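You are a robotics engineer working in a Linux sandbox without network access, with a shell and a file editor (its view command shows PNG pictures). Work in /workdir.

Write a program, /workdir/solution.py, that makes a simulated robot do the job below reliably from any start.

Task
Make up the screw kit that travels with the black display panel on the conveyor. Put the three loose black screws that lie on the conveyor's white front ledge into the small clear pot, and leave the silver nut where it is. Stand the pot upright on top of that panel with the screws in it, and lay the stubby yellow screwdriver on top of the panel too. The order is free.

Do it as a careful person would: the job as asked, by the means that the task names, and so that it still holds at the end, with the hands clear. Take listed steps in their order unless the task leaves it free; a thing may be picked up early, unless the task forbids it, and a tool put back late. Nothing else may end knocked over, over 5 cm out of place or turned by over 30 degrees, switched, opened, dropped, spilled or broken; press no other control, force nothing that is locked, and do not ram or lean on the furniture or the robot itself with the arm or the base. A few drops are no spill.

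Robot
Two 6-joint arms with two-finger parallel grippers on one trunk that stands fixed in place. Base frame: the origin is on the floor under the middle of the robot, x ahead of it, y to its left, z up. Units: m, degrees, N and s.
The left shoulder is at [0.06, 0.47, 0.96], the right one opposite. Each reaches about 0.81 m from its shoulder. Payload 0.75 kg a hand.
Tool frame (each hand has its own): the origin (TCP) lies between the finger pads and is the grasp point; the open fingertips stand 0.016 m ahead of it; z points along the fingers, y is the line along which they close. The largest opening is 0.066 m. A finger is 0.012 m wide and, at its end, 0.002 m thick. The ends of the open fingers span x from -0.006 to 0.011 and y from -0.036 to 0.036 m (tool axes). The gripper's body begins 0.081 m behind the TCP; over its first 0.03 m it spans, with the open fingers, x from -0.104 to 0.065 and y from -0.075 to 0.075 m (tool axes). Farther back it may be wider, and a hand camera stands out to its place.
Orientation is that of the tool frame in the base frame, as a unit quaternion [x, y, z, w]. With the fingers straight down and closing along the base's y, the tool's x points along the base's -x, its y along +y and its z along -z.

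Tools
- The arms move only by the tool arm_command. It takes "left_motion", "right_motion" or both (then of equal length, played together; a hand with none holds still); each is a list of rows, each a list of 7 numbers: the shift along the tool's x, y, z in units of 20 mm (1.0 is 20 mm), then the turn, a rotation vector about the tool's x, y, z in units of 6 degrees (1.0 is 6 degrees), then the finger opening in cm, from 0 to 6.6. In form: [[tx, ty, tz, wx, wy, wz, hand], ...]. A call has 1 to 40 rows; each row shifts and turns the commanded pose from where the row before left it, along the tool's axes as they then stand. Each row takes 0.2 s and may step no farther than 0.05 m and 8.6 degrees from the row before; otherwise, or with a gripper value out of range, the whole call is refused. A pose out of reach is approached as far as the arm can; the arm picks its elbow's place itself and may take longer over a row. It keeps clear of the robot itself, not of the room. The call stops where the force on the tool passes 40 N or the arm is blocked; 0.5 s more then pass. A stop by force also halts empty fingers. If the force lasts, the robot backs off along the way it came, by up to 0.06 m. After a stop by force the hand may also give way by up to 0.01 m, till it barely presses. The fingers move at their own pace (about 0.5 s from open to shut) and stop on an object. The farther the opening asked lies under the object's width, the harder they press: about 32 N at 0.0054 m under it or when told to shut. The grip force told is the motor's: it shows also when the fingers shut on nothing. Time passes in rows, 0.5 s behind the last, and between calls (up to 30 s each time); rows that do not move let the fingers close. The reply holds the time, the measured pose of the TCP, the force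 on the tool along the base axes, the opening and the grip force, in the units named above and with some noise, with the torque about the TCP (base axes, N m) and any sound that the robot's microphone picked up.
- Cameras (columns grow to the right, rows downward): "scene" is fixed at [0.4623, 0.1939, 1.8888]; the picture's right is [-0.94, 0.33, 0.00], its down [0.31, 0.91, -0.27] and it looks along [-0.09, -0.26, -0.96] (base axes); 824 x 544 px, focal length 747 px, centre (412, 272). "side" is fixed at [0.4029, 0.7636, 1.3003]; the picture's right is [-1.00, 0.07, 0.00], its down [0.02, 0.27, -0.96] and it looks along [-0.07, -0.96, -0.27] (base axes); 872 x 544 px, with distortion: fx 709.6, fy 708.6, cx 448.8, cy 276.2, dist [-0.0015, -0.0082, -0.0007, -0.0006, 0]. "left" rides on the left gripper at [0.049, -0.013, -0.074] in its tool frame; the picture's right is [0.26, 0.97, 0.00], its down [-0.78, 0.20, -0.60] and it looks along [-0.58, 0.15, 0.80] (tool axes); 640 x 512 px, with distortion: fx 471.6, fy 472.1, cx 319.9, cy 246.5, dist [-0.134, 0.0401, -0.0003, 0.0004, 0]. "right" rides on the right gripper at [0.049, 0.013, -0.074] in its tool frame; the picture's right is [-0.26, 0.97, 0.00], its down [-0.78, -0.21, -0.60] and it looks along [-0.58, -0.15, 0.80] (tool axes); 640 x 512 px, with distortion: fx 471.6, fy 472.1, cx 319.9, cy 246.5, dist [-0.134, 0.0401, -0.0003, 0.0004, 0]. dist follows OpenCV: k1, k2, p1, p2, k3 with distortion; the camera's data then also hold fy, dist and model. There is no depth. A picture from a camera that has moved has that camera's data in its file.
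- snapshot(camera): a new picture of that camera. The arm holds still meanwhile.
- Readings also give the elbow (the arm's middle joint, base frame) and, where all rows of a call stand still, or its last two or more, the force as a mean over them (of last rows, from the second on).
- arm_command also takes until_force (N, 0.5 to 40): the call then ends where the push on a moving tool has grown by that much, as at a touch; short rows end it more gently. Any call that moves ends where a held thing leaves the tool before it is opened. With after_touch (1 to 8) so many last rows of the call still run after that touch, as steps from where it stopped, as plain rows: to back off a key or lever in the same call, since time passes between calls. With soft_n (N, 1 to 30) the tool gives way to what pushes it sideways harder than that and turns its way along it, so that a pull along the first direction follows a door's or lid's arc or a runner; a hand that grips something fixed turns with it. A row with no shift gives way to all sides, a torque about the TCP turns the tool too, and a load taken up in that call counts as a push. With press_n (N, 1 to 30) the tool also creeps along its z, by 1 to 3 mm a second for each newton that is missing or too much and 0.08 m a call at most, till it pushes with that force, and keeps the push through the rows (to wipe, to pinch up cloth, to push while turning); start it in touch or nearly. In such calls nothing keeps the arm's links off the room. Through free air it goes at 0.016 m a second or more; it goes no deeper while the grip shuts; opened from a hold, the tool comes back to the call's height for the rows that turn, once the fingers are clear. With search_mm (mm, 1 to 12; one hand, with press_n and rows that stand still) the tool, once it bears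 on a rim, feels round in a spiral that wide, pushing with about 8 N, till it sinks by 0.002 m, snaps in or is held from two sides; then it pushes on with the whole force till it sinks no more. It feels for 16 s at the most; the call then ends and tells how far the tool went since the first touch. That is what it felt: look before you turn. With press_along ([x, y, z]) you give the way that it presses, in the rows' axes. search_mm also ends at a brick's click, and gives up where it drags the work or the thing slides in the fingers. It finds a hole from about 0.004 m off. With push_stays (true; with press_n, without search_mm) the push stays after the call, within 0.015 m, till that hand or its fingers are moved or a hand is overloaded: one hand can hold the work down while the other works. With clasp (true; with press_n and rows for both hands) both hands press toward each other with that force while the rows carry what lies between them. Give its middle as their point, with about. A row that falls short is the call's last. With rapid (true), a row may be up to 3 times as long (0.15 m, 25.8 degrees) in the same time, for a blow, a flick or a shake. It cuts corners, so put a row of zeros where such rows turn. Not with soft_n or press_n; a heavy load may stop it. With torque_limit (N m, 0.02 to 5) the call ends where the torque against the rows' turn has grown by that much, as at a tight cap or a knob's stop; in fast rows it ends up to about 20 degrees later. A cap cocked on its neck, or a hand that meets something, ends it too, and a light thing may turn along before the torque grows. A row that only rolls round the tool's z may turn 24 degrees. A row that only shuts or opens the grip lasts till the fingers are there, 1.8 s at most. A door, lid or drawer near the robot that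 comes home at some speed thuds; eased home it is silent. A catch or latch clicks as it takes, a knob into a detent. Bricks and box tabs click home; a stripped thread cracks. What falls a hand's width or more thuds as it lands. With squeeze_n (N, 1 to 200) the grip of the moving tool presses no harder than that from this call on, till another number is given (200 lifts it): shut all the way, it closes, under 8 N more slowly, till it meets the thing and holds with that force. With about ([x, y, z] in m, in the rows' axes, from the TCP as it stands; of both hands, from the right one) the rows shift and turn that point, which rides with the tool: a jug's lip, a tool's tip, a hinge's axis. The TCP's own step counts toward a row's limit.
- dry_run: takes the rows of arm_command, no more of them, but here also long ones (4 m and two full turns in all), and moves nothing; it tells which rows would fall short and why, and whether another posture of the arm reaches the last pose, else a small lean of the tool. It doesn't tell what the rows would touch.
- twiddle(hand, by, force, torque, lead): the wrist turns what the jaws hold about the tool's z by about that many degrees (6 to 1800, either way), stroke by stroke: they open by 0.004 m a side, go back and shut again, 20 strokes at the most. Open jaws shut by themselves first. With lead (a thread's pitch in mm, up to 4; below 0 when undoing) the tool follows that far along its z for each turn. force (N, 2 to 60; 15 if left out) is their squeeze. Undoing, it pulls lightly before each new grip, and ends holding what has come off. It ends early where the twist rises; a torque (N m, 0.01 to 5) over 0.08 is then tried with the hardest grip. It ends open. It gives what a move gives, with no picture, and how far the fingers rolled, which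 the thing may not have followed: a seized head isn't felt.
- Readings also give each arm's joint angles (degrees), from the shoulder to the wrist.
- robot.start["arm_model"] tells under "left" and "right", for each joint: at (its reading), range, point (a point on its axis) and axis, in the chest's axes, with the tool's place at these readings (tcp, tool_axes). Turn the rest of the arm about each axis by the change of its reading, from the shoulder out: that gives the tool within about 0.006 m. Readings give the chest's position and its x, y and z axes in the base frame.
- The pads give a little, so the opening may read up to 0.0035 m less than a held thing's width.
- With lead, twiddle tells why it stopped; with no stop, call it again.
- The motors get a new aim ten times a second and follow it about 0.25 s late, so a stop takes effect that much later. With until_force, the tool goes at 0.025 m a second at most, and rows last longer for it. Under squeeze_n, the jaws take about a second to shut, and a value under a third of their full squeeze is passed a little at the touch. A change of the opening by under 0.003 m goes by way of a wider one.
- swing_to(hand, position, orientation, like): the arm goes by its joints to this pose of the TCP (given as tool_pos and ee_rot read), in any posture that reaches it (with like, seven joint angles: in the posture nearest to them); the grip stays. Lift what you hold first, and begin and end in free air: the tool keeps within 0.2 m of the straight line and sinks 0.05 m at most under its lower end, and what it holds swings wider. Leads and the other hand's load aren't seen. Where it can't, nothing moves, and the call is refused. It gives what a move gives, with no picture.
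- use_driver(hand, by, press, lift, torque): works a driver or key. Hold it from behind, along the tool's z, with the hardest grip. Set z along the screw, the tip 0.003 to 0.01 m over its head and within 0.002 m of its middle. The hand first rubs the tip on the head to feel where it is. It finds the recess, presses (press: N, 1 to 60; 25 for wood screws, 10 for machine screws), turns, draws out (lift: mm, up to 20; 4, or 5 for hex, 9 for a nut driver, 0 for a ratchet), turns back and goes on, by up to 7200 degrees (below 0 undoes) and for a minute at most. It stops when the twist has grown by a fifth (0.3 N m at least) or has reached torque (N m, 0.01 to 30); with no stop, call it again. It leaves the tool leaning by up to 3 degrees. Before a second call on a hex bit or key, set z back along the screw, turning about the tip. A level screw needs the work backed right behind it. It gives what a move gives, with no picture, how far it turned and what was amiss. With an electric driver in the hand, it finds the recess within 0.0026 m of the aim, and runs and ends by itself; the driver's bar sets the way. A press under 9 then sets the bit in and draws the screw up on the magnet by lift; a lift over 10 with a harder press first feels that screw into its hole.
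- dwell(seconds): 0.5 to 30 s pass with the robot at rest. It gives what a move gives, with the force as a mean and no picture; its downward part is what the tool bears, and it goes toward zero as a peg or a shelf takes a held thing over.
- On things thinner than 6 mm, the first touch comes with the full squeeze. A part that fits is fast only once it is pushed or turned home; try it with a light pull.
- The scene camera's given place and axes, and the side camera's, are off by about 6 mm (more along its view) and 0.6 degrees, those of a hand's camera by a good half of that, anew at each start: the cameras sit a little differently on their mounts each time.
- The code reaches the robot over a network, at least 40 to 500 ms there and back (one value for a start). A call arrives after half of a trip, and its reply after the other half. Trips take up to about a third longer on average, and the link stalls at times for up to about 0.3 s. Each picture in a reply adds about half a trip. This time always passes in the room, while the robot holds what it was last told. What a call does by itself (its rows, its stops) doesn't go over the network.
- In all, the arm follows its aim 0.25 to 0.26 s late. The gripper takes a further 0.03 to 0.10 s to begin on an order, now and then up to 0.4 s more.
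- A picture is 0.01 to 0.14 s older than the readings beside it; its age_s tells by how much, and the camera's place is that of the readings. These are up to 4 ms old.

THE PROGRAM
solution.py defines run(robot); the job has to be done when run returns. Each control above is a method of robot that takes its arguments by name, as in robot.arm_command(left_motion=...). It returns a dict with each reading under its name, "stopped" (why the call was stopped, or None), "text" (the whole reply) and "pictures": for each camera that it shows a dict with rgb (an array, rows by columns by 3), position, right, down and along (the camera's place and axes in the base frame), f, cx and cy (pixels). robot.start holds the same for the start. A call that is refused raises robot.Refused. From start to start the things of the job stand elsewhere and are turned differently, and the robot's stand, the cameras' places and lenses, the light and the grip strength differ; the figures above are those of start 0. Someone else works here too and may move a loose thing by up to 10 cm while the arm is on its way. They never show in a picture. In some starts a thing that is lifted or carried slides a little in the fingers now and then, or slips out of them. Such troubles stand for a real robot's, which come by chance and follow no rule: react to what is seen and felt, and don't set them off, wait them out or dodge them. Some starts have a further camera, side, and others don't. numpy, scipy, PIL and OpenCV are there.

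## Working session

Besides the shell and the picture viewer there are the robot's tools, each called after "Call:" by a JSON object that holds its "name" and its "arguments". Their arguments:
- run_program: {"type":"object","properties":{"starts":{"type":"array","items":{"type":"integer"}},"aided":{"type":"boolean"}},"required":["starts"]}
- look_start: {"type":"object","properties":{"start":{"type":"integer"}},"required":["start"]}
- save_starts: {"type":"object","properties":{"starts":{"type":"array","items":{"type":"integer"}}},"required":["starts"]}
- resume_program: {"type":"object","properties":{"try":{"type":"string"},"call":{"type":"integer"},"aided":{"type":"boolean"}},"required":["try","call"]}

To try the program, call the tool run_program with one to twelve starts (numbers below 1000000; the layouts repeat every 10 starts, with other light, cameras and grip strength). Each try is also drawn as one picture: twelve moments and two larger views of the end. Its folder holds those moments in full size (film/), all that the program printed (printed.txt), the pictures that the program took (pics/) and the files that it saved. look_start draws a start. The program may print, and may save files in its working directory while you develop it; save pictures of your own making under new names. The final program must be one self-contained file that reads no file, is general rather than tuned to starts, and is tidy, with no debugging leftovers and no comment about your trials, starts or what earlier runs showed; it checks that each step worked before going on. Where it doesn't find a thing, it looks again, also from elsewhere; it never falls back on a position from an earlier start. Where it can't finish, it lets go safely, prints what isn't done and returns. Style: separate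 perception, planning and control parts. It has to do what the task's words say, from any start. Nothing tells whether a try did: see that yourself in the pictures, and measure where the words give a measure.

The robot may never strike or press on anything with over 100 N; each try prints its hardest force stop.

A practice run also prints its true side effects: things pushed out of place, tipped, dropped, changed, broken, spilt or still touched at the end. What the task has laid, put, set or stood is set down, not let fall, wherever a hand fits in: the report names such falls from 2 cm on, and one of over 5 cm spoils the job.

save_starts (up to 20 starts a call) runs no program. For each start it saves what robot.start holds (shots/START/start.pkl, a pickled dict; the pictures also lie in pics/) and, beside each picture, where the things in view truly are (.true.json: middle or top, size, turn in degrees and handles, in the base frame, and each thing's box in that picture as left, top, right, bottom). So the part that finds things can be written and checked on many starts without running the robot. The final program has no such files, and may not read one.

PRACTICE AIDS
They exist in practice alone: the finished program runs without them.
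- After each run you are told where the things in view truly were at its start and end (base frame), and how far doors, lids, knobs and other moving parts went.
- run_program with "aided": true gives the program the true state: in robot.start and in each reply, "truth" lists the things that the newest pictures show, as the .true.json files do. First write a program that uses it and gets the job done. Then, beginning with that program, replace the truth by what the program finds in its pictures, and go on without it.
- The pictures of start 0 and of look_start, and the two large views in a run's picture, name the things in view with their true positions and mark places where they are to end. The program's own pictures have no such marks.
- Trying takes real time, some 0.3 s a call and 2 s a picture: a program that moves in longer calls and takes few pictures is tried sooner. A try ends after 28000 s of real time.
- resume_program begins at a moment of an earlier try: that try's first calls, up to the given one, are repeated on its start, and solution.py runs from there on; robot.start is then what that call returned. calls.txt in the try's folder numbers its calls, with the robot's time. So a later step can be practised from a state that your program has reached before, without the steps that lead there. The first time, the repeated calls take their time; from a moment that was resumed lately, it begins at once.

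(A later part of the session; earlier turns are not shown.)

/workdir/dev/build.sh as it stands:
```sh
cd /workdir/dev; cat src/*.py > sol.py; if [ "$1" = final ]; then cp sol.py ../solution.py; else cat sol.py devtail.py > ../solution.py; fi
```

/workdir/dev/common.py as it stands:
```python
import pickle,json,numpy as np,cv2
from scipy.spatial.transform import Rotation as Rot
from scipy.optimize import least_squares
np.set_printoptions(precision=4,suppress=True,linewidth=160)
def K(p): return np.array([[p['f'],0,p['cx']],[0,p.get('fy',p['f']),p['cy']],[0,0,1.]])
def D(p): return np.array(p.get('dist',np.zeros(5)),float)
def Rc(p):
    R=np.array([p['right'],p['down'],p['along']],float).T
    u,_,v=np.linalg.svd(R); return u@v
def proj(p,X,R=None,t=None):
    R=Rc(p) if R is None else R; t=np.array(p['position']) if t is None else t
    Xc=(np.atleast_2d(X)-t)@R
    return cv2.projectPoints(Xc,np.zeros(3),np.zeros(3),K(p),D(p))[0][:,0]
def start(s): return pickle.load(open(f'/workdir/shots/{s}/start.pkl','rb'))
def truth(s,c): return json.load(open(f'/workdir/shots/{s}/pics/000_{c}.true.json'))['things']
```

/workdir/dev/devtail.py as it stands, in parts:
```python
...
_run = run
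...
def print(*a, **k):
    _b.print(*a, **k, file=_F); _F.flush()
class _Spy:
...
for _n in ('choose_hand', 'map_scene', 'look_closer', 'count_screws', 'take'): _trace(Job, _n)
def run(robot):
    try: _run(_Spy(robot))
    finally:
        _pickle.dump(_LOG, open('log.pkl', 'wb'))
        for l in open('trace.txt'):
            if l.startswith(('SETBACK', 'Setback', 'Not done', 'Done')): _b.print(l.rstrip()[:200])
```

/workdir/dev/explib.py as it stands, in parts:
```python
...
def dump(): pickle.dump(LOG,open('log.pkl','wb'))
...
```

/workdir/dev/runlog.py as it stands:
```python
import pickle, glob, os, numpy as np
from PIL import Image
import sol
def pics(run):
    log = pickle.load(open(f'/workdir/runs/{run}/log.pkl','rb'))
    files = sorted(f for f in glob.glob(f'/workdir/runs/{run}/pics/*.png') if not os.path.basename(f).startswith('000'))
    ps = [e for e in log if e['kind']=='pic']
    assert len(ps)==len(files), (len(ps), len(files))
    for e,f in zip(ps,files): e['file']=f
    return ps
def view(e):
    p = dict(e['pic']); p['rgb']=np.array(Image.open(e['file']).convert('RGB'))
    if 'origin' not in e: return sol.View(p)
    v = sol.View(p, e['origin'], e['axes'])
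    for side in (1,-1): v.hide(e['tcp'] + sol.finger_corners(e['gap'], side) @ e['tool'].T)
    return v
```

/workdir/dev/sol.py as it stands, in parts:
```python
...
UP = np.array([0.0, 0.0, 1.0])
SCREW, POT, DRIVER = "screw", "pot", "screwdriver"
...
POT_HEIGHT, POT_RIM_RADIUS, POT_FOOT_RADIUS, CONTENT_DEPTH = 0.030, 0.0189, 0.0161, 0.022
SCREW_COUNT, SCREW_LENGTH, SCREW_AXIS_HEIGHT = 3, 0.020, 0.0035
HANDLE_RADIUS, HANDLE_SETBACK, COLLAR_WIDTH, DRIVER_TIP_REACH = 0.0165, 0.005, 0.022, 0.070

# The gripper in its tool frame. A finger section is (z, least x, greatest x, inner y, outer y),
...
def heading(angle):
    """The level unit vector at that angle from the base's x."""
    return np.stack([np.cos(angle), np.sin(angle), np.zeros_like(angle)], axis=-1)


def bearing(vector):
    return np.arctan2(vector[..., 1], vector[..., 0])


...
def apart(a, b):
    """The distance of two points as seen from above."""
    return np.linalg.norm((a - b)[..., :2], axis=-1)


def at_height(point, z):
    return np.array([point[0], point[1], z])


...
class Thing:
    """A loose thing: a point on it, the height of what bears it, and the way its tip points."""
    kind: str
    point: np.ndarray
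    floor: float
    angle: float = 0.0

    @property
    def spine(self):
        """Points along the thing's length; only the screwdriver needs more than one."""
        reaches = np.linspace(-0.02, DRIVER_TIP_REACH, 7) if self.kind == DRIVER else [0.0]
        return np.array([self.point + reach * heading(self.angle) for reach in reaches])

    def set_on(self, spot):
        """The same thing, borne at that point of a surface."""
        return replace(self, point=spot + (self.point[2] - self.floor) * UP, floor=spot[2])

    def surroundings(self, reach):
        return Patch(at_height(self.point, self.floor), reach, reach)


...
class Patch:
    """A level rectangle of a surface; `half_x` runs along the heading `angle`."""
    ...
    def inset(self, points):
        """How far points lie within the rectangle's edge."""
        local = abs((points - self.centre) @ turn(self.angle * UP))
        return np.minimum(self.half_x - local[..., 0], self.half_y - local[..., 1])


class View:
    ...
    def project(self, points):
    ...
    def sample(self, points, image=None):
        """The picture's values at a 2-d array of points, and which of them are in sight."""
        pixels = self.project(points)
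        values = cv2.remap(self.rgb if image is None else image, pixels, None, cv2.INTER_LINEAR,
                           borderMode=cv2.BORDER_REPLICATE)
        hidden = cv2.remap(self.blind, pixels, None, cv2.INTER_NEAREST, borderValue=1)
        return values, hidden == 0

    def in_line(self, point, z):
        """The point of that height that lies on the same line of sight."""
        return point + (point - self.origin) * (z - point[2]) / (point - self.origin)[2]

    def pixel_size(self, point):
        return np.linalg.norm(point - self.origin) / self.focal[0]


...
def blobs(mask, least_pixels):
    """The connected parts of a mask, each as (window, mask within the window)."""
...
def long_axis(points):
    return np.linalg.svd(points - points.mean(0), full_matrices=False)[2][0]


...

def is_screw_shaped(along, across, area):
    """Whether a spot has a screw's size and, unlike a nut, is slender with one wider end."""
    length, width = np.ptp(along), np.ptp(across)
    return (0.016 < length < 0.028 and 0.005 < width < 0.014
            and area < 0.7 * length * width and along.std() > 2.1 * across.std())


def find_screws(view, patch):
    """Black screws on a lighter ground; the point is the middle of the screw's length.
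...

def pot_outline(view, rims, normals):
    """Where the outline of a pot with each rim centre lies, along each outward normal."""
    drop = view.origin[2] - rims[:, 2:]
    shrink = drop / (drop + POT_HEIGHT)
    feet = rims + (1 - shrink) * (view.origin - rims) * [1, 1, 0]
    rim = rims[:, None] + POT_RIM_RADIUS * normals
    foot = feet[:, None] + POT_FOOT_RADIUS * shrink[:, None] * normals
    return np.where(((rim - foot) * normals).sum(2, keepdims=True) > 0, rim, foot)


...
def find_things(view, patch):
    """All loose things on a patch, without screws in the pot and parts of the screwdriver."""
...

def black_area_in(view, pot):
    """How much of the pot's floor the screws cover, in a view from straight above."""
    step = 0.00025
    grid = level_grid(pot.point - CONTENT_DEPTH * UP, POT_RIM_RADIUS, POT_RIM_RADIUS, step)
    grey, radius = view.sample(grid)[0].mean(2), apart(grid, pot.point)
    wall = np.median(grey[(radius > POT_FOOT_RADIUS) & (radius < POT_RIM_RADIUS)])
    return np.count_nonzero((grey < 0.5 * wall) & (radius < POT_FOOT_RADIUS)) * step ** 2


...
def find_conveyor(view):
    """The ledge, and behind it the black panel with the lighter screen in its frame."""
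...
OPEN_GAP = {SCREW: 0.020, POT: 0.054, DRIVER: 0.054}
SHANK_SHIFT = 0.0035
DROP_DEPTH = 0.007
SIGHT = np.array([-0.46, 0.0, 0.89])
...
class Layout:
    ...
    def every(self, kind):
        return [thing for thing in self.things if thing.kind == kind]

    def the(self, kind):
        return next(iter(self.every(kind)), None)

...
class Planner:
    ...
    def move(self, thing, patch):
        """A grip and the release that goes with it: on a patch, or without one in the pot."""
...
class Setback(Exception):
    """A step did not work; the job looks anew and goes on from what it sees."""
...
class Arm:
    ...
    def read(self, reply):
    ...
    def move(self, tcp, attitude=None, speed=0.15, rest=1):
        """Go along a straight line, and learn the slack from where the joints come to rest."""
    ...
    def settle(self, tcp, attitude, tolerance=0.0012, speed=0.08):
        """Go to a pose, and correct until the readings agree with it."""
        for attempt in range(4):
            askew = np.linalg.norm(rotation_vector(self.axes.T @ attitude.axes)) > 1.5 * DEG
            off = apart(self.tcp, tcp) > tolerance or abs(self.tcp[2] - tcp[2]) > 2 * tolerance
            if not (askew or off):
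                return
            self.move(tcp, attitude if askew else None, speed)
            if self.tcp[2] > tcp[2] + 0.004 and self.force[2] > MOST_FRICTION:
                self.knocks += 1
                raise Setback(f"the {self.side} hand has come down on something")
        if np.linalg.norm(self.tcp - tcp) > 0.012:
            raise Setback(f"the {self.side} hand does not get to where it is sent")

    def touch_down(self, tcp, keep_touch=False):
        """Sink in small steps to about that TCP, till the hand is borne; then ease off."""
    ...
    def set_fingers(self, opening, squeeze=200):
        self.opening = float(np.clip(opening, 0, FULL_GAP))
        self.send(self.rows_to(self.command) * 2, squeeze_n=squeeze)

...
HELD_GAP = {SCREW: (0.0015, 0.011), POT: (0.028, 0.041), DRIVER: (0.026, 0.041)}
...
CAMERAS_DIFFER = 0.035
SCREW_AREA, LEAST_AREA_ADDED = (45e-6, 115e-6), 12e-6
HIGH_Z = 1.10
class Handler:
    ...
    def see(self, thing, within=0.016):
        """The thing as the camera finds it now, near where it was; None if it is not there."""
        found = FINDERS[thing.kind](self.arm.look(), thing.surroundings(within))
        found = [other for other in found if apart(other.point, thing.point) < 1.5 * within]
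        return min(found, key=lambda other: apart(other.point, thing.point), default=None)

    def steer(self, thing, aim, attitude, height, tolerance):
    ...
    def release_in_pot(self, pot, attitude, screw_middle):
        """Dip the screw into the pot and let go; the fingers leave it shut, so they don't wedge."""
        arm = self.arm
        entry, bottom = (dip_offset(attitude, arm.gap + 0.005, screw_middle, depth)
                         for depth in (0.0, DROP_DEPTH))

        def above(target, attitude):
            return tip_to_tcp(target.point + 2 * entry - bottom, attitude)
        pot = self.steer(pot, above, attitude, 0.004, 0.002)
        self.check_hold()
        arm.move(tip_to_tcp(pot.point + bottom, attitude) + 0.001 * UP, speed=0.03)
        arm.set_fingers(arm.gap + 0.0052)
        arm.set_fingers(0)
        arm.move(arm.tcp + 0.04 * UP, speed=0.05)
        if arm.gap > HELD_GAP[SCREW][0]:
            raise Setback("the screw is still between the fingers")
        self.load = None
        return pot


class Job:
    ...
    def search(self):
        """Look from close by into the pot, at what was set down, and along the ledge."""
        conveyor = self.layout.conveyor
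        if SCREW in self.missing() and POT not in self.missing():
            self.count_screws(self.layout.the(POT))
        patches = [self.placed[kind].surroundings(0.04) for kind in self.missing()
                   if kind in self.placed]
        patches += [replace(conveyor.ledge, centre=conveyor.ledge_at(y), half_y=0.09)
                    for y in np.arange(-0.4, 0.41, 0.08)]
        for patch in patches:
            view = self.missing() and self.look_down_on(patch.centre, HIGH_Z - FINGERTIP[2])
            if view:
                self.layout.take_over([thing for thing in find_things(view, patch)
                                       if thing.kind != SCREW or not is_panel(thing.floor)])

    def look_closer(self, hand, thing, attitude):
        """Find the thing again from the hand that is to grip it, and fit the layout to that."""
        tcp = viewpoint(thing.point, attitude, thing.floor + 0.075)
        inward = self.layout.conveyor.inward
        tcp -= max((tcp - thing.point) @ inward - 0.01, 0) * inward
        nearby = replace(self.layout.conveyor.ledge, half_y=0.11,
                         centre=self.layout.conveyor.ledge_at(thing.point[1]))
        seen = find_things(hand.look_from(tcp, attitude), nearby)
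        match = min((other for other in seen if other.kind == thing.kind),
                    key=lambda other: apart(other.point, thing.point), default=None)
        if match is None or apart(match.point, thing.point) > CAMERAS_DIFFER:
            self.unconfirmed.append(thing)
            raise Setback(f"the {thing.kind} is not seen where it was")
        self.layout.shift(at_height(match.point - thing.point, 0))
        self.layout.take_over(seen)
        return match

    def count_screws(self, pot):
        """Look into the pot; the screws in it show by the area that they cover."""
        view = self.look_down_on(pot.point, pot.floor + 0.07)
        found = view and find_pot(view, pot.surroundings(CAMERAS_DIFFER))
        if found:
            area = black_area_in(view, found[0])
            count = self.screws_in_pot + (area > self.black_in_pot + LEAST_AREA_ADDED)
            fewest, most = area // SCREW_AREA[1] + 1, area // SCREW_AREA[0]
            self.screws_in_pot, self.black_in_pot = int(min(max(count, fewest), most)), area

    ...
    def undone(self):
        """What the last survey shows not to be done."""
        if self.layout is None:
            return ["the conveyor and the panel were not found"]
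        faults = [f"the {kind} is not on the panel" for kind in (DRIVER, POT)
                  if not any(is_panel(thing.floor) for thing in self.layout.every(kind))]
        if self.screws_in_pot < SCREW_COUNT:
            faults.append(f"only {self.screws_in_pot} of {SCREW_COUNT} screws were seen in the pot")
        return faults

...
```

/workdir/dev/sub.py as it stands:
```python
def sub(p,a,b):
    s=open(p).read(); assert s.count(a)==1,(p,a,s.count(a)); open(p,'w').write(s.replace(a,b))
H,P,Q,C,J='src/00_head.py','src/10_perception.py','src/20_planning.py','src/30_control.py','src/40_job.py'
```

```bash
cd /workdir/dev && cp -r src src_bak6 && cat > h1.py <<'E'
import glob,sys,pickle
from runlog import *
from sol import *
from multiprocessing import Pool
def work(r):
    rec=[]
    def spy(a,c,area):
        fr=sys._getframe(1).f_locals
        ok=_is(a,c,area)
        pts=fr['points']; v=fr['view']; p=pts.mean(0)
        if fr['patch'].inset(p)>0 and np.ptp(c)<0.016 and np.ptp(a)<0.03 and (not ok or r=='023_start138'):
            away=heading(bearing(p-v.origin)); al=pts@away; ac=pts@np.cross(UP,away)
            head=p+(al.min()+0.0047-p@away)*away
            top=v.in_line(at_height(head,0.92),head[2])
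            exp=0.0047+max(0.0047,apart(top,head)+0.0025)
            sh=fr['shade'][fr['window']][fr['part']]
            px=v.project(p).astype(int); h=int(0.016/v.pixel_size(p))
            im=np.pad(v.rgb,((200,200),(200,200),(0,0)))[px[1]+200-h:px[1]+200+h,px[0]+200-h:px[0]+200+h]
            rec.append((cur,e['cam'],p[:2],np.ptp(al)*1e3,exp*1e3,np.ptp(ac)*1e3,area*1e6,*np.percentile(sh,[40,90]),sh.max(),np.percentile(fr['grey'][fr['window']][fr['ring']],35)/fr['bright'],ok,cv2.resize(im.astype(np.uint8),(64,64))))
        return ok
    sol.is_screw_shaped=spy
    s=int(r.split('start')[1])%10
    x=0.365 if s in (0,5,6) else 0.315
    first=True
    ps=pics(r)
    for k,e in enumerate(ps):
        cur=f'{r}:{k}'
        v=view(e)
        if 'origin' not in e:
            if first: cv=find_conveyor(v); first=False
            find_screws(v,cv.ledge)
        elif e['gap']>0.015:
            find_screws(v,Patch(np.array([x,e['tcp'][1],0.9]),0.06,0.13))
    return rec
_is=sol.is_screw_shaped
rs=[r.split('/')[-1] for r in sorted(glob.glob('../runs/02[023]*')+glob.glob('../runs/019*'))]
with Pool(2) as p: rec=sum(p.map(work,rs),[])
pickle.dump(rec,open('h1.pkl','wb')); print(len(rec))
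E
time OMP_NUM_THREADS=1 python3 h1.py
```

```text
997
real	3m14.129s
user	5m14.572s
sys	0m31.972s
```

```bash
cd /workdir/dev && cat > h2.py <<'E'
import pickle,numpy as np,cv2
from PIL import Image
rec=pickle.load(open('h1.pkl','rb'))
np.set_printoptions(precision=2,suppress=True,linewidth=150)
sel=[r for r in rec if r[10]>1 and 6<r[5]<13 and abs(r[3]-r[4])<5]
print(len(sel))
true=[r for r in rec if r[0].startswith('023_start138') and int(r[0].split(':')[1])>=35]
for r in true: print(r[0],r[1],r[2].round(3),np.array(r[3:11]),r[11])
print()
seen=set(); out=[]
for r in sel:
    key=(r[0].split(':')[0],r[1]=='scene',tuple((r[2]/0.04).round()))
    if key in seen: continue
    seen.add(key); out.append(r)
print(len(out))
for i,r in enumerate(out[:80]): print(i,r[0],r[1],r[2],np.array(r[3:11]),r[11])
ims=[cv2.putText(r[-1].copy(),str(i),(0,10),0,0.35,(255,0,0)) for i,r in enumerate(out[:80])]
ims+=[0*ims[0]]*(-len(ims)%16)
Image.fromarray(np.vstack([np.hstack(ims[i:i+16]) for i in range(0,len(ims),16)])).resize((1536,len(ims)//16*96)).save('../pics/t.png')
E
python3 h2.py
```

```text
221
023_start138:35 scene [ 0.29 -0.01] [ 9.   10.73  7.67 54.    0.27  0.45  0.5   1.22] False
023_start138:35 scene [ 0.3  -0.02] [ 7.67 10.87 18.34 73.08  0.29  0.45  0.49  1.51] True
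023_start138:35 scene [0.33 0.07] [ 8.69 10.76  7.72 56.16  0.26  0.44  0.5   1.79] False
023_start138:36 right [ 0.3  -0.02] [ 9.08  9.4   8.73 59.5   0.23  0.33  0.49  1.19] False
023_start138:36 right [ 0.3  -0.03] [12.59  9.4  19.07 86.56  0.11  0.3   0.49  1.45] True
023_start138:36 right [0.33 0.06] [16.74 16.76  7.12 78.06  0.16  0.29  0.41  1.71] True
023_start138:36 right [ 0.3  -0.02] [ 9.49  9.4   9.3  70.06  0.24  0.37  0.49  1.19] False
023_start138:36 right [ 0.3  -0.03] [12.62  9.4  19.52 97.25  0.13  0.36  0.49  1.45] True
023_start138:36 right [0.33 0.06] [17.33 16.72  8.47 98.06  0.17  0.4   0.45  1.76] True
023_start138:37 left [ 0.29 -0.02] [ 9.54  9.4   9.16 68.44  0.18  0.32  0.49  1.16] False
023_start138:37 left [ 0.3  -0.03] [ 9.25  9.4  19.56 88.19  0.14  0.28  0.33  1.46] True
023_start138:37 left [0.33 0.06] [17.53 17.5   6.76 82.12  0.18  0.3   0.35  1.65] True
023_start138:37 left [ 0.29 -0.02] [ 9.89  9.4   9.45 72.81  0.18  0.35  0.49  1.17] False
023_start138:37 left [ 0.3  -0.03] [ 9.65  9.4  20.05 98.87  0.15  0.34  0.45  1.46] True
023_start138:37 left [0.33 0.06] [18.02 17.47  8.16 99.    0.2   0.37  0.45  1.67] True
023_start138:38 left [ 0.29 -0.02] [11.06 10.52  9.51 78.75  0.16  0.27  0.51  1.21] False
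023_start138:38 left [ 0.3  -0.03] [ 9.6   9.4  19.61 94.94  0.14  0.25  0.33  1.52] True
023_start138:38 left [0.33 0.06] [ 21.47  20.99   7.59 104.25   0.17   0.3    0.34   1.61] True
023_start138:38 left [ 0.29 -0.02] [11.39 10.5   9.72 83.12  0.16  0.31  0.51  1.21] False
023_start138:38 left [ 0.3  -0.03] [  9.99   9.4   20.14 105.     0.15   0.33   0.45   1.53] True
023_start138:38 left [0.33 0.06] [ 22.19  20.93   8.68 126.06   0.19   0.37   0.45   1.64] True
023_start138:39 left [ 0.29 -0.02] [11.29 10.69  9.39 79.69  0.16  0.27  0.5   1.22] False
023_start138:39 left [ 0.3  -0.03] [ 9.6   9.66 19.75 93.87  0.14  0.25  0.33  1.52] True
023_start138:39 left [0.33 0.06] [ 21.13  20.65   7.65 105.06   0.16   0.3    0.44   1.59] True
023_start138:39 left [ 0.29 -0.02] [11.5  10.69  9.62 84.31  0.17  0.3   0.5   1.23] False
023_start138:39 left [ 0.3  -0.03] [  9.96   9.64  20.25 104.44   0.15   0.33   0.45   1.52] True
023_start138:39 left [0.33 0.06] [ 21.92  20.57   8.78 122.31   0.18   0.37   0.45   1.62] True
023_start138:40 scene [0.33 0.07] [ 8.86 10.76  8.1  56.16  0.26  0.43  0.49  1.79] False

79
0 019_start110:5 left [0.32 0.16] [15.02 14.34  7.54 65.69  0.18  0.26  0.33  1.49] False
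1 019_start110:8 scene [0.44 0.13] [13.51 16.03  7.14 50.4   0.41  0.48  0.53  1.04] False
2 019_start120:4 left [0.32 0.16] [14.72 10.3   9.96 77.19  0.18  0.26  0.33  1.33] False
3 019_start121:0 scene [0.31 0.31] [ 14.78  15.83  11.56 138.96   0.43   0.71   0.92   1.84] False
4 019_start122:3 left [0.27 0.24] [13.88 15.57  6.12 71.31  0.19  0.33  0.45  1.43] False
5 019_start123:0 scene [0.27 0.23] [12.13 13.34 12.04 75.24  0.16  0.38  0.48  1.74] False
6 019_start123:3 left [0.28 0.24] [13.8  13.46  8.45 68.12  0.2   0.32  0.38  1.61] False
7 019_start123:5 scene [0.25 0.18] [13.85 13.21  6.91 66.6   0.16  0.4   0.49  1.88] False
8 019_start123:6 left [0.27 0.18] [14.32 13.39  6.7  70.75  0.18  0.24  0.33  1.52] False
9 019_start126:0 scene [0.31 0.12] [11.7  13.04 11.16 62.28  0.2   0.38  0.49  1.73] False
10 019_start126:5 left [0.33 0.14] [14.63 13.86  8.14 73.    0.21  0.27  0.33  1.34] False
11 019_start126:32 right [ 0.39 -0.12] [13.82 15.94  8.79 79.63  0.15  0.27  0.33  1.54] False
12 019_start224:0 scene [0.27 0.18] [13.39 14.42  8.18 56.52  0.15  0.43  0.5   1.94] False
13 019_start224:3 left [0.28 0.2 ] [14.5  15.29  6.11 74.19  0.21  0.33  0.45  1.41] False
14 019_start234:3 left [0.27 0.19] [14.07 14.6   6.32 68.06  0.2   0.26  0.33  1.45] False
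15 019_start234:17 scene [ 0.33 -0.03] [12.05 17.04 11.5  67.32  0.17  0.43  0.49  1.21] False
16 019_start234:38 right [ 0.34 -0.05] [ 9.5   9.4   7.5  50.25  0.19  0.32  0.5   1.2 ] False
17 019_start234:40 left [ 0.33 -0.02] [ 8.51  9.4   7.5  50.56  0.21  0.31  0.46  1.15] False
18 019_start275:0 scene [0.36 0.37] [ 16.93  19.23  12.33 159.84   0.37   0.49   0.68   1.84] False
19 020_start126:0 scene [0.31 0.12] [11.7  13.04 11.16 62.28  0.2   0.38  0.49  1.73] False
20 020_start126:5 left [0.33 0.14] [14.51 13.9   8.06 72.62  0.21  0.27  0.33  1.34] False
21 020_start130:0 scene [0.33 0.14] [14.03 10.99  7.17 74.16  0.16  0.41  0.49  1.7 ] False
22 020_start130:4 left [0.32 0.16] [12.96  9.62 12.81 77.5   0.18  0.25  0.33  1.5 ] False
23 020_start132:3 left [0.27 0.24] [13.27 17.43  8.22 59.06  0.21  0.41  0.45  1.59] False
24 020_start132:3 left [0.34 0.26] [16.11 12.71 11.6  91.88  0.32  0.41  0.45  1.05] False
25 020_start133:3 left [0.28 0.24] [13.86 14.23  6.41 71.25  0.21  0.3   0.35  1.49] False
26 020_start134:4 left [0.27 0.19] [14.42 17.27  7.15 70.5   0.19  0.27  0.33  1.47] False
27 020_start134:6 left [0.34 0.13] [ 8.48 10.57 12.52 52.12  0.26  0.4   0.45  1.03] False
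28 022_start136:0 scene [0.32 0.13] [10.69 12.58 10.35 55.44  0.21  0.44  0.49  1.73] False
29 022_start136:5 left [0.33 0.14] [14.32 13.7   7.35 70.25  0.21  0.27  0.33  1.31] False
30 022_start138:16 right [ 0.3  -0.03] [ 9.18  9.4   8.92 65.12  0.21  0.33  0.5   1.48] False
31 022_start138:17 scene [ 0.29 -0.02] [ 8.64 10.82  7.8  51.48  0.23  0.44  0.49  1.52] False
32 022_start138:18 left [0.29 0.13] [13.51 14.47  8.52 53.5   0.12  0.26  0.33  1.46] False
33 022_start138:29 scene [ 0.29 -0.02] [ 9.11 10.84  7.91 58.68  0.27  0.45  0.5   1.43] False
34 022_start139:0 scene [0.25 0.1 ] [12.25 14.02  7.12 56.16  0.22  0.44  0.5   1.61] False
35 022_start139:6 left [0.27 0.08] [15.02 13.53  7.87 76.38  0.19  0.29  0.36  1.52] False
36 022_start140:0 scene [0.33 0.14] [ 4.9   9.53 12.84 55.8   0.2   0.45  0.5   1.7 ] False
37 022_start140:4 left [0.32 0.16] [14.11 10.33 10.86 75.44  0.18  0.25  0.33  1.23] False
38 022_start142:3 left [0.27 0.24] [13.16 17.66  6.81 49.88  0.19  0.28  0.34  1.48] False
39 022_start142:3 left [0.34 0.26] [16.57 12.61 12.   95.31  0.31  0.41  0.45  1.07] False
40 022_start143:3 left [0.28 0.24] [12.72 15.47  6.56 47.    0.21  0.29  0.33  1.63] False
41 022_start143:27 scene [0.32 0.33] [ 14.29  14.46  11.97 103.68   0.37   0.48   0.5    1.74] False
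42 022_start144:0 scene [0.27 0.19] [12.19 14.79  9.65 57.6   0.18  0.42  0.5   1.9 ] False
43 022_start144:3 left [0.27 0.19] [14.42 14.93  6.66 72.    0.2   0.26  0.33  1.44] False
44 022_start144:5 scene [0.29 0.13] [11.6  13.76 10.37 61.92  0.18  0.41  0.5   1.82] False
45 022_start144:6 left [0.29 0.14] [14.63 14.58  6.26 76.    0.24  0.33  0.45  1.54] False
46 022_start144:10 left [0.3  0.09] [17.13 14.1   6.87 66.06  0.12  0.27  0.37  1.3 ] False
47 022_start145:0 scene [0.31 0.24] [11.34 13.13 10.49 61.2   0.21  0.43  0.5   1.58] False
48 022_start145:3 left [0.31 0.25] [15.4  12.13  7.54 54.5   0.24  0.4   0.5   1.22] False
49 022_start145:36 left [ 0.38 -0.  ] [10.63  9.84 10.51 87.12  0.28  0.31  0.34  1.32] False
50 022_start146:4 left [0.33 0.14] [14.45 13.37  6.9  70.06  0.21  0.27  0.33  1.3 ] False
51 022_start148:0 scene [0.34 0.24] [11.6  14.12  9.12 52.2   0.24  0.46  0.49  1.71] False
52 023_start138:18 left [0.29 0.13] [13.38 14.52  8.13 53.62  0.12  0.25  0.33  1.44] False
53 023_start138:21 left [0.3  0.13] [ 19.98  15.93  10.59 116.     0.13   0.31   0.35   1.06] True
54 023_start138:24 left [ 0.3  -0.03] [ 8.77  9.4   8.34 57.31  0.23  0.32  0.43  1.48] False
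55 023_start138:25 scene [ 0.31 -0.02] [ 9.49 11.03  7.67 56.52  0.23  0.44  0.5   1.46] False
56 023_start138:26 left [ 0.29 -0.04] [16.13 21.08  6.54 77.69  0.23  0.38  0.48  1.24] False
57 023_start138:35 scene [ 0.29 -0.01] [ 9.   10.73  7.67 54.    0.27  0.45  0.5   1.22] False
58 023_start138:35 scene [0.33 0.07] [ 8.69 10.76  7.72 56.16  0.26  0.44  0.5   1.79] False
59 023_start138:36 right [0.33 0.06] [16.74 16.76  7.12 78.06  0.16  0.29  0.41  1.71] True
60 023_start138:37 left [0.33 0.06] [17.53 17.5   6.76 82.12  0.18  0.3   0.35  1.65] True
61 023_start139:0 scene [0.25 0.1 ] [12.25 14.02  7.12 56.16  0.22  0.44  0.5   1.61] False
62 023_start139:4 left [0.27 0.07] [13.74 15.85 12.01 81.56  0.19  0.27  0.33  1.34] False
63 023_start140:0 scene [0.33 0.14] [ 4.9   9.53 12.84 55.8   0.2   0.45  0.5   1.7 ] False
64 023_start140:4 left [0.32 0.16] [13.85 10.09 11.48 74.44  0.19  0.25  0.33  1.24] False
65 023_start150:0 scene [0.31 0.14] [10.19 13.27 12.87 72.36  0.1   0.42  0.5   1.69] False
66 023_start150:4 left [0.32 0.16] [14.89 10.04  8.42 72.19  0.19  0.27  0.33  1.53] False
67 023_start151:4 scene [0.36 0.29] [ 9.95 10.53 11.79 60.48  0.19  0.44  0.5   1.65] False
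68 023_start152:3 left [0.27 0.24] [13.65 15.03  6.63 54.06  0.19  0.29  0.33  1.48] False
69 023_start152:3 left [0.35 0.26] [14.48 10.32 11.97 91.25  0.32  0.42  0.45  1.02] False
70 023_start153:3 left [0.29 0.23] [13.92 13.38 10.01 72.06  0.19  0.32  0.41  1.71] False
71 023_start154:0 scene [0.28 0.19] [12.44 12.95  8.55 55.08  0.23  0.44  0.5   1.66] False
72 023_start154:3 left [0.27 0.2 ] [14.53 13.67  7.04 72.25  0.18  0.25  0.33  1.42] False
73 023_start155:27 left [ 0.38 -0.01] [11.03 10.26 10.82 91.5   0.31  0.38  0.4   1.4 ] False
74 023_start155:28 scene [ 0.37 -0.01] [ 8.9  10.16  8.27 57.24  0.31  0.45  0.49  1.36] False
75 023_start155:38 scene [ 0.37 -0.09] [ 8.4   9.4   8.16 56.16  0.28  0.46  0.5   1.41] False
76 023_start155:39 right [ 0.37 -0.08] [ 14.36  13.93  10.78 107.12   0.21   0.26   0.33   1.51] False
77 023_start156:5 left [0.33 0.14] [14.61 13.72  9.2  75.19  0.2   0.26  0.33  1.27] False
78 023_start157:0 scene [0.32 0.29] [ 6.9  11.49 12.38 50.4   0.26  0.45  0.49  1.7 ] False
```

View /workdir/pics/t.png

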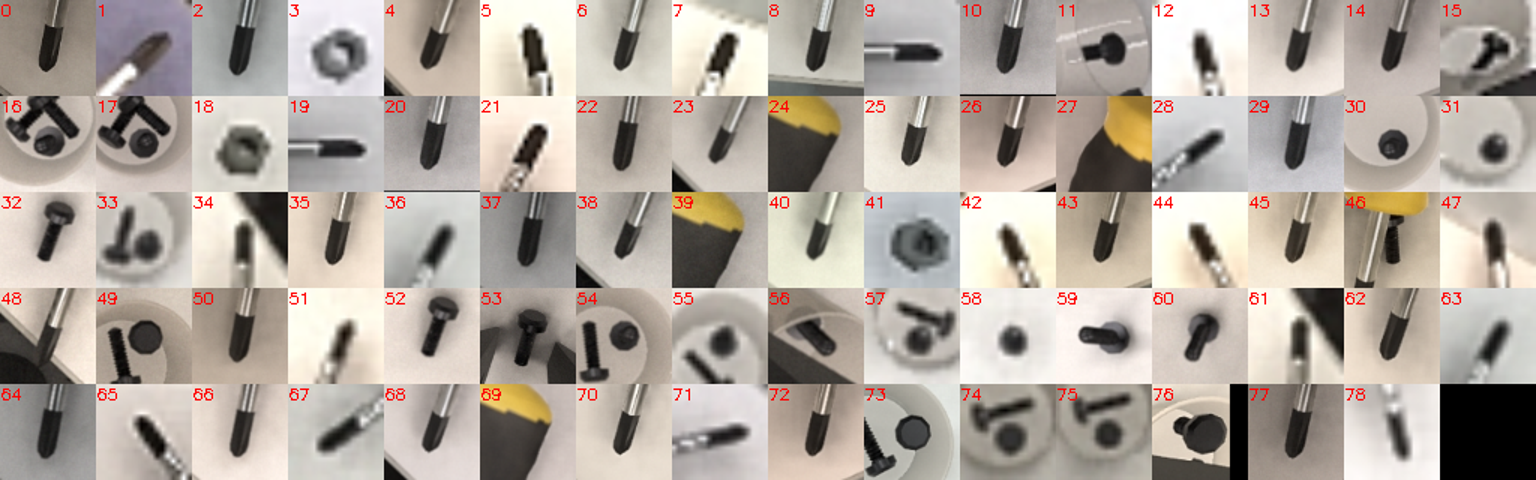

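```bash
cd /workdir/dev && cat > ed1.py <<'E'
from sub import *
sub(H,"SCREW_COUNT, SCREW_LENGTH, SCREW_AXIS_HEIGHT = 3, 0.020, 0.0035\n",
"SCREW_COUNT, SCREW_LENGTH, SCREW_AXIS_HEIGHT = 3, 0.020, 0.0035\nHEAD_RADIUS, SHANK_RADIUS, SHANK_SHIFT = 0.0045, 0.0025, 0.0035\n")
sub(Q,"SHANK_SHIFT = 0.0035\n","")
sub(P,"""    floor: float
    angle: float = 0.0
""","""    floor: float
    angle: float = 0.0
    on_end: bool = False
""")
s=open(P).read()
a=s.index("def is_screw_shaped"); b=s.index("def pot_outline")
s=s[:a]+'''def as_lying_screw(points, area, patch):
    """A black spot read as a lying screw: unlike a nut, that is slender with one wider end."""
    axis = long_axis(points)
    along, across = (points - points.mean(0)) @ axis, points @ np.cross(UP, axis)
    length, width, middle = np.ptp(along), np.ptp(across), (along.max() + along.min()) / 2
    if not (0.016 < length < 0.028 and 0.005 < width < 0.014
            and area < 0.7 * length * width and along.std() > 2.1 * across.std()):
        return None
    head_first = across[along < middle].std() > across[along > middle].std()
    return Thing(SCREW, points.mean(0) + middle * axis, patch.centre[2],
                 bearing(axis if head_first else -axis))


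def as_screw_on_end(points, view, patch):
    """A black spot read as a screw on its head, which seems to lean away from the camera.

    It is given like a lying screw that has the middle of its shank where this one stands.
    """
    away = heading(bearing(points.mean(0) - view.origin))
    along, across = (points - points.mean(0)) @ away, points @ np.cross(UP, away)
    head = points.mean(0) + (along.min() + HEAD_RADIUS) * away
    top = view.in_line(at_height(head, patch.centre[2] + SCREW_LENGTH), head[2])
    length = HEAD_RADIUS + max(HEAD_RADIUS, apart(top, head) + SHANK_RADIUS)
    if not (abs(np.ptp(along) - length) < 0.003 and 0.007 < np.ptp(across) < 0.0105):
        return None
    return Thing(SCREW, head - SHANK_SHIFT * heading(patch.angle), patch.centre[2], patch.angle,
                 on_end=True)


def find_screws(view, patch):
    """Black screws on a lighter ground; a spot that may be read both ways is given twice.

    From close by a second, lighter shade is tried as well, since a head may gleam.
    """
    pixel = view.pixel_size(patch.centre)
    step = np.clip(pixel / 2, 0.00025, 0.0006)
    grid = patch.grid(step, SCREW_AXIS_HEIGHT, SCREW_LENGTH)
    colour, in_sight = view.sample(grid)
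    grey = colour.mean(2)
    span = np.ones((int(0.022 / step),) * 2, np.uint8)
    ground = cv2.morphologyEx(cv2.blur(grey, (7, 7)), cv2.MORPH_CLOSE, span)
    shade = grey / np.maximum(ground, 1)
    bright = 0.5 * np.percentile(ground, 90)
    blacks = [ndimage.binary_fill_holes((shade < limit) & in_sight)
              for limit in ([0.5] if pixel > 0.0008 else [0.33, 0.45])]
    screws = []
    for window, part in (blob for black in blacks for blob in blobs(black, 45e-6 / step ** 2)):
        distance = ndimage.distance_transform_edt(~part) * step
        ring = (distance > 0.002) & (distance < 0.004) & in_sight[window]
        if (in_sight[window][distance < 1.5 * step].all() and ring.any()
                and np.percentile(shade[window][part], 40) < 0.38
                and np.percentile(grey[window][ring], 35) > bright):
            points = grid[window][part]
            screws += [screw for screw in (as_lying_screw(points, len(points) * step ** 2, patch),
                                           as_screw_on_end(points, view, patch))
                       if screw and all(apart(screw.point, other.point) > 0.007
                                        for other in screws if other.on_end == screw.on_end)]
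    return [screw for screw in screws if patch.inset(screw.point) > 0]


'''+s[b:]
open(P,'w').write(s)
sub(P,'''def black_area_in''','''def match_for(thing, seen, within):
    """Which of the things seen is the known one; None if none is that near to it."""
    near = [other for other in seen
            if other.kind == thing.kind and apart(other.point, thing.point) < within]
    alike = [other for other in near if other.on_end == thing.on_end]
    return min(alike or near, key=lambda other: apart(other.point, thing.point), default=None)


def black_area_in''')
sub(J,'''        found = [other for other in found if apart(other.point, thing.point) < 1.5 * within]
        return min(found, key=lambda other: apart(other.point, thing.point), default=None)
''','''        return match_for(thing, found, 1.5 * within)
''')
sub(J,'''        match = min((other for other in seen if other.kind == thing.kind),
                    key=lambda other: apart(other.point, thing.point), default=None)
        if match is None or apart(match.point, thing.point) > CAMERAS_DIFFER:
''','''        match = match_for(thing, seen, CAMERAS_DIFFER)
        if match is None:
''')
sub(J,'''        """Dip the screw into the pot and let go; the fingers leave it shut, so they don't wedge."""
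''','''        """Dip the screw into the pot and let go; the fingers leave it shut, so they don't wedge.

        If they shut on a screw that stands on end in there, they try again higher up.
        """
''')
sub(J,'''        arm.set_fingers(arm.gap + 0.0052)
        arm.set_fingers(0)
        arm.move(arm.tcp + 0.04 * UP, speed=0.05)
        if arm.gap > HELD_GAP[SCREW][0]:
            raise Setback("the screw is still between the fingers")
        self.load = None
        return pot
''','''        for attempt in range(4):
            arm.set_fingers(arm.gap + 0.0052)
            if attempt:
                arm.move(arm.tcp + 0.006 * UP, speed=0.03)
            arm.set_fingers(0)
            if arm.gap < HELD_GAP[SCREW][0]:
                self.load = None
                break
        arm.move(arm.tcp + 0.04 * UP, speed=0.05)
        if self.load:
            raise Setback("the screw is still between the fingers")
        return pot
''')
sub(J,"SCREW_AREA, LEAST_AREA_ADDED = (45e-6, 115e-6), 12e-6","SCREW_AREA, LEAST_AREA_ADDED, SURE_AREA_ADDED = (45e-6, 115e-6), 12e-6, 30e-6")
sub(J,"            self.count_screws(self.layout.the(POT))","            self.count_screws(self.layout.the(POT), SURE_AREA_ADDED)")
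sub(J,'''    def count_screws(self, pot):
        """Look into the pot; the screws in it show by the area that they cover."""''','''    def count_screws(self, pot, growth=LEAST_AREA_ADDED):
        """Look into the pot; a further screw shows by a growth of the area that they cover."""''')
sub(J,"self.black_in_pot + LEAST_AREA_ADDED)","self.black_in_pot + growth)")
sub(J,'''        if self.screws_in_pot < SCREW_COUNT:
            faults''','''        if self.layout.every(SCREW):
            faults.append("a screw is still on the ledge")
        if self.screws_in_pot < SCREW_COUNT:
            faults''')
E
python3 ed1.py && sh build.sh && cat e2.py; grep -n "" ../runs/023_start138/calls.txt | sed -n 150,172p | cut -c1-140; cat ../runs/*/trace.txt | grep count_screws | awk '{print $4,$5}' | tr -d ')' | sed 's/n=//;s/A=//' | tr '\n' ';' | tail -c 1100
```

```text
# things on all saved starts
from common import *
import glob,os,sys
from sol import *
from multiprocessing import Pool
def one(s):
    v=View(start(s)['pictures']['scene']); c=find_conveyor(v); T=truth(s,'scene'); o=[]
    f=find_things(v,c.ledge)
    for t in find_driver(v,c.screen)+find_pot(v,c.screen): o.append(f'FALSE on screen {t.kind}')
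    for name,kind in (('black screw',SCREW),('small pot',POT),('stubby screwdriver',DRIVER)):
        tr=[np.array(t['handles'][0] if kind==DRIVER else t['centre']) for t in T if t['name']==name]
        fo=[t for t in f if t.kind==kind]
        for p in tr:
            if not any(apart(p,t.point)<0.035 for t in fo): o.append(f'miss {kind}')
        for t in fo:
            if not any(apart(p,t.point)<0.035 for p in tr): o.append(f'EXTRA {kind}{t.point}')
        if kind==DRIVER and tr and fo:
            yaw=[t['yaw'] for t in T if t['name']==name][0]
            if abs(wrapped(fo[0].angle-yaw*DEG))>14*DEG: o.append(f'angle {wrapped(fo[0].angle-yaw*DEG)/DEG:.0f}')
    return s,o,v.origin
if __name__=='__main__':
    R=Pool(2).map(one,sorted(int(os.path.basename(d)) for d in glob.glob('/workdir/shots/*')))
    print(np.percentile([r[2] for r in R],[0,5,25,50,75,95,100],axis=0).round(2))
    for s,o,p in R:
        if o: print(s,o,p.round(2))
150:150 209.8 s arm_command
151:151 211.8 s arm_command
152:152 213.2 s arm_command
153:153 215.0 s arm_command
154:154 216.8 s arm_command
155:155 218.2 s arm_command
156:156 218.9 s arm_command
157:157 219.7 s arm_command
158:158 220.5 s arm_command
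159:159 221.7 s arm_command
160:160 222.8 s arm_command
161:161 225.0 s arm_command
162:162 226.8 s arm_command
163:163 230.6 s arm_command
164:164 231.4 s swing_to
165:165 231.5 s snapshot
166:166 237.4 s arm_command
167:167 237.5 s snapshot
168:168 240.0 s arm_command
169:169 243.6 s arm_command
170:170 244.4 s swing_to
171:171 255.9 s arm_command
172:172 259.7 s arm_command
8;1 75;2 164;3 211;1 83;2 173;3 247;1 86;2 170;3 233;1 91;2 175;3 247;1 87;2 167;3 239;1 80;2 169;3 213;1 82;2 150;3 232;1 90;2 163;3 215;1 93;2 156;3 246;1 92;2 182;3 265;1 76;2 166;3 222;1 89;2 168;3 258;1 82;2 173;3 206;1 86;2 160;3 260;1 78;2 170;3 254;1 79;2 180;3 240;1 86;2 164;3 209;1 83;2 146;3 231;1 86;2 160;3 248;1 85;2 159;3 241;1 78;2 125;3 165;1 78;2 153;3 241;1 87;2 157;3 238;1 78;2 115;3 244;1 84;2 164;3 207;1 81;2 177;3 234;1 88;2 164;3 232;1 86;1 87;2 173;3 224;1 81;2 146;3 211;1 92;2 157;3 208;1 90;2 180;3 256;1 86;2 164;3 234;1 83;2 173;3 264;1 81;2 179;3 221;1 82;2 162;3 236;1 75;2 167;2 146;1 80;2 183;3 264;1 72;2 158;3 241;1 90;2 154;3 249;1 86;2 159;3 247;1 78;2 149;3 231;1 80;2 143;3 262;1 65;2 143;3 205;1 80;2 164;3 225;1 90;1 87;2 157;3 239;1 84;2 176;3 250;1 81;2 159;3 251;1 79;2 167;3 243;1 89;2 171;3 258;1 90;2 179;3 238;1 89;2 167;3 210;1 84;2 160;3 221;1 82;2 138;3 154;1 81;2 155;3 173;1 90;2 186;3 257;1 80;2 183;3 254;1 77;2 154;3 234;1 87;2 178;3 206;1 80;2 179;3 240;1 81;2 172;3 244;1 91;2 173;3 242;1 81;2 119;3 220;1 81;2 170;3 240;1 77;2 155;3 233;
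```

```bash
cd /workdir/dev && OMP_NUM_THREADS=1 python3 e2.py | grep -c miss; OMP_NUM_THREADS=1 python3 e2.py | grep "EXTRA\|FALSE"; cat > h3.py <<'E'
import glob,sys,pickle
from runlog import *
from sol import *
from multiprocessing import Pool
def work(r):
    out=[]; s=int(r.split('start')[1])%10
    x=0.365 if s in (0,5,6) else 0.315
    cv=None
    for k,e in enumerate(pics(r)):
        if 'origin' in e: continue
        v=view(e); cv=cv or find_conveyor(v)
        if any(t.on_end for t in find_screws(v,cv.ledge)):
            f=find_things(v,cv.ledge)
            out+=[(r,k,t.point.round(3),sum(apart(o.point,t.point)<0.012 for o in f)) for t in f if t.on_end]
    return out
rs=[r.split('/')[-1] for r in sorted(glob.glob('../runs/02[023]*')+glob.glob('../runs/01[39]*'))]
with Pool(2) as p:
    for o in sum(p.map(work,rs),[]): print(o)
E
time OMP_NUM_THREADS=1 python3 h3.py
```

```text
4
5 ['EXTRA screw[0.3062 0.2419 0.9035]', 'miss screwdriver'] [ 0.04 -0.07  1.91]
('019_start234', 0, array([0.303, 0.08 , 0.904]), np.int64(2))
('019_start234', 7, array([0.303, 0.08 , 0.904]), np.int64(2))
('019_start234', 17, array([0.303, 0.08 , 0.904]), np.int64(2))
('023_start138', 35, array([0.325, 0.071, 0.903]), np.int64(1))
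('023_start138', 40, array([0.324, 0.071, 0.903]), np.int64(1))
real	1m14.315s
user	2m6.877s
sys	0m16.065s
```

Call:
{"name": "resume_program", "arguments": {"try": "023_start138", "call": 163}}

```text
start 138: the program crashed; ended at 231 s after 0 calls; force stops 0; side effects: none; picture: runs/024_start138/film.png
truly, at the start (base frame, m): black screw middle [0.323, -0.078, 0.903], turned -90.0 degrees; small pot middle [0.303, -0.029, 0.915], turned 135.0 degrees; black screw middle [0.323, 0.058, 0.903], turned -90.0 degrees; black screw middle [0.303, 0.132, 0.903], turned -90.0 degrees; display panel middle [0.512, 0.069, 1.011], turned -90.0 degrees; stubby screwdriver middle [0.294, 0.232, 0.916], turned 30.0 degrees; front panel screw middle [0.442, 0.024, 1.022], turned to 1440.0 degrees (shut 0.0, open 1440.0); conveyor roller middle [0.391, 0.154, 0.881], turned to 0.0 degrees (shut 0.0, open 360.0); conveyor roller middle [0.391, 0.205, 0.881], turned to 0.0 degrees (shut 0.0, open 360.0); conveyor roller middle [0.391, 0.103, 0.881], turned to 0.0 degrees (shut 0.0, open 360.0); conveyor roller middle [0.391, 0.256, 0.881], turned to 0.0 degrees (shut 0.0, open 360.0); conveyor roller middle [0.391, -0.1, 0.881], turned to 0.0 degrees (shut 0.0, open 360.0); conveyor roller middle [0.391, -0.049, 0.881], turned to 0.0 degrees (shut 0.0, open 360.0); conveyor roller middle [0.391, -0.151, 0.881], turned to 0.0 degrees (shut 0.0, open 360.0); conveyor roller middle [0.391, 0.052, 0.881], turned to 0.0 degrees (shut 0.0, open 360.0); conveyor roller middle [0.391, 0.306, 0.881], turned to 0.0 degrees (shut 0.0, open 360.0)
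truly, at the end (base frame, m): black screw middle [0.302, -0.027, 0.908], turned -53.0 degrees; small pot middle [0.302, -0.028, 0.915], turned 134.0 degrees; black screw middle [0.295, -0.023, 0.914], turned 120.0 degrees; black screw middle [0.331, 0.058, 0.91], turned 170.0 degrees; display panel middle [0.512, 0.069, 1.011], turned -90.0 degrees; stubby screwdriver middle [0.493, 0.237, 1.036], turned 15.0 degrees; steel nut middle [0.313, 0.37, 0.903], turned -90.0 degrees; conveyor roller middle [0.391, -0.456, 0.881], turned to -0.0 degrees (shut 0.0, open 360.0); conveyor roller middle [0.391, -0.506, 0.881], turned to -0.0 degrees (shut 0.0, open 360.0); conveyor roller middle [0.391, 0.459, 0.881], turned to 0.0 degrees (shut 0.0, open 360.0); conveyor roller middle [0.391, -0.405, 0.881], turned to 0.0 degrees (shut 0.0, open 360.0); conveyor roller middle [0.391, 0.51, 0.881], turned to 0.0 degrees (shut 0.0, open 360.0); conveyor roller middle [0.391, 0.408, 0.881], turned to 0.0 degrees (shut 0.0, open 360.0); conveyor roller middle [0.391, -0.557, 0.881], turned to -0.0 degrees (shut 0.0, open 360.0); conveyor roller middle [0.391, 0.56, 0.881], turned to 0.0 degrees (shut 0.0, open 360.0); conveyor roller middle [0.391, -0.354, 0.881], turned to 0.0 degrees (shut 0.0, open 360.0)
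truly, parts that move: front panel screw turns from 0 (shut) to 1440 (open) degrees: 1440 at the start, 1440 to 1440 on the way, 1440 at the end; conveyor roller turns from 0 (shut) to 360 (open) degrees: 0 at the start, 0 to 0.1 on the way, 0.1 at the end; conveyor roller turns from 0 (shut) to 360 (open) degrees: 0 at the start, 0 to 0.1 on the way, 0.1 at the end; conveyor roller turns from 0 (shut) to 360 (open) degrees: 0 at the start, 0 to 0.1 on the way, 0.1 at the end; conveyor roller turns from 0 (shut) to 360 (open) degrees: 0 at the start, 0 to 0 on the way, 0 at the end; conveyor roller turns from 0 (shut) to 360 (open) degrees: 0 at the start, 0 to 0.1 on the way, 0.1 at the end; conveyor roller turns from 0 (shut) to 360 (open) degrees: 0 at the start, 0 to 0.1 on the way, 0.1 at the end; conveyor roller turns from 0 (shut) to 360 (open) degrees: 0 at the start, 0 to 0 on the way, 0 at the end
Traceback (most recent call last):
  File "solution.py", line 1504, in run
    try: _run(_Spy(robot))
         ~~~~^^^^^^^^^^^^^
  File "solution.py", line 1443, in run
    Job(robot).run()
    ~~~^^^^^^^
  File "solution.py", line 1225, in __init__
    self.hands = [Handler(robot, side) for side in ("left", "right")]
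                  ~~~~~~~^^^^^^^^^^^^^
  File "solution.py", line 1061, in __init__
    self.arm = Arm(robot, side)
               ~~~^^^^^^^^^^^^^
  File "solution.py", line 900, in __init__
    self.told_mount = self.mount = self.mount_in(robot.start["pictures"][side])
                                                 ~~~~~~~~~~~~~~~~~~~~~~~^^^^^^
KeyError: 'left'
```

```bash
cd /workdir/dev && python3 - <<'E'
from sub import *
sub('devtail.py',"""def run(robot):
    try: _run(_Spy(robot))
""","""def run(robot):
    spy = _Spy(robot)
    for side in ('left', 'right'):
        if side not in spy.start['pictures']: spy.start['pictures'][side] = spy.snapshot(camera=side)['pictures'][side]
    try: _run(spy)
""")
E
sh build.sh
```

```text
(no output)
```

Call:
{"name": "resume_program", "arguments": {"try": "023_start138", "call": 164}}

```text
start 138: the program ran to its end; ended at 693 s after 265 calls; force stops 0; side effects: none; picture: runs/025_start138/film.png
truly, at the start (base frame, m): black screw middle [0.323, -0.078, 0.903], turned -90.0 degrees; small pot middle [0.303, -0.029, 0.915], turned 135.0 degrees; black screw middle [0.323, 0.058, 0.903], turned -90.0 degrees; black screw middle [0.303, 0.132, 0.903], turned -90.0 degrees; display panel middle [0.512, 0.069, 1.011], turned -90.0 degrees; stubby screwdriver middle [0.294, 0.232, 0.916], turned 30.0 degrees; front panel screw middle [0.442, 0.024, 1.022], turned to 1440.0 degrees (shut 0.0, open 1440.0); conveyor roller middle [0.391, 0.154, 0.881], turned to 0.0 degrees (shut 0.0, open 360.0); conveyor roller middle [0.391, 0.205, 0.881], turned to 0.0 degrees (shut 0.0, open 360.0); conveyor roller middle [0.391, 0.103, 0.881], turned to 0.0 degrees (shut 0.0, open 360.0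); conveyor roller middle [0.391, 0.256, 0.881], turned to 0.0 degrees (shut 0.0, open 360.0); conveyor roller middle [0.391, -0.1, 0.881], turned to 0.0 degrees (shut 0.0, open 360.0); conveyor roller middle [0.391, -0.049, 0.881], turned to 0.0 degrees (shut 0.0, open 360.0); conveyor roller middle [0.391, -0.151, 0.881], turned to 0.0 degrees (shut 0.0, open 360.0); conveyor roller middle [0.391, 0.052, 0.881], turned to 0.0 degrees (shut 0.0, open 360.0); conveyor roller middle [0.391, 0.306, 0.881], turned to 0.0 degrees (shut 0.0, open 360.0)
truly, at the end (base frame, m): black screw middle [0.488, 0.169, 1.028], turned 95.0 degrees; small pot middle [0.486, 0.168, 1.035], turned 156.0 degrees; black screw middle [0.485, 0.176, 1.034], turned 68.0 degrees; black screw middle [0.486, 0.161, 1.034], turned 113.0 degrees; display panel middle [0.51, 0.076, 1.011], turned -90.0 degrees; stubby screwdriver middle [0.497, 0.266, 1.029], turned 29.0 degrees; steel nut middle [0.313, 0.37, 0.903], turned -90.0 degrees; conveyor roller middle [0.391, -0.456, 0.881], turned to -0.0 degrees (shut 0.0, open 360.0); conveyor roller middle [0.391, -0.506, 0.881], turned to -0.0 degrees (shut 0.0, open 360.0); conveyor roller middle [0.391, 0.459, 0.881], turned to 0.0 degrees (shut 0.0, open 360.0); conveyor roller middle [0.391, 0.51, 0.881], turned to 0.0 degrees (shut 0.0, open 360.0); conveyor roller middle [0.391, -0.405, 0.881], turned to 0.0 degrees (shut 0.0, open 360.0); conveyor roller middle [0.391, 0.408, 0.881], turned to 0.0 degrees (shut 0.0, open 360.0); conveyor roller middle [0.391, -0.557, 0.881], turned to -0.0 degrees (shut 0.0, open 360.0); conveyor roller middle [0.391, 0.56, 0.881], turned to 0.0 degrees (shut 0.0, open 360.0); conveyor roller middle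 [0.391, -0.354, 0.881], turned to 0.0 degrees (shut 0.0, open 360.0)
truly, parts that move: front panel screw turns from 0 (shut) to 1440 (open) degrees: 1440 at the start, 1440 to 1440 on the way, 1440 at the end; conveyor roller turns from 0 (shut) to 360 (open) degrees: 0 at the start, -28.6 to 0.1 on the way, -28 at the end; conveyor roller turns from 0 (shut) to 360 (open) degrees: 0 at the start, -28.6 to 0.1 on the way, -28 at the end; conveyor roller turns from 0 (shut) to 360 (open) degrees: 0 at the start, -28.6 to 0.1 on the way, -28.5 at the end; conveyor roller turns from 0 (shut) to 360 (open) degrees: 0 at the start, 0 to 0 on the way, 0 at the end; conveyor roller turns from 0 (shut) to 360 (open) degrees: 0 at the start, -28.6 to 0.1 on the way, -28.5 at the end; conveyor roller turns from 0 (shut) to 360 (open) degrees: 0 at the start, -28.6 to 0.1 on the way, -28.5 at the end; conveyor roller turns from 0 (shut) to 360 (open) degrees: 0 at the start, 0 to 0 on the way, 0 at the end
Setback: the left arm was stopped in row 6 (left hand): the held thing left the tool; the commanded pose is now the measured one
Setback: the left hand has come down on something
Not done: only 2 of 3 screws were seen in the pot
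```

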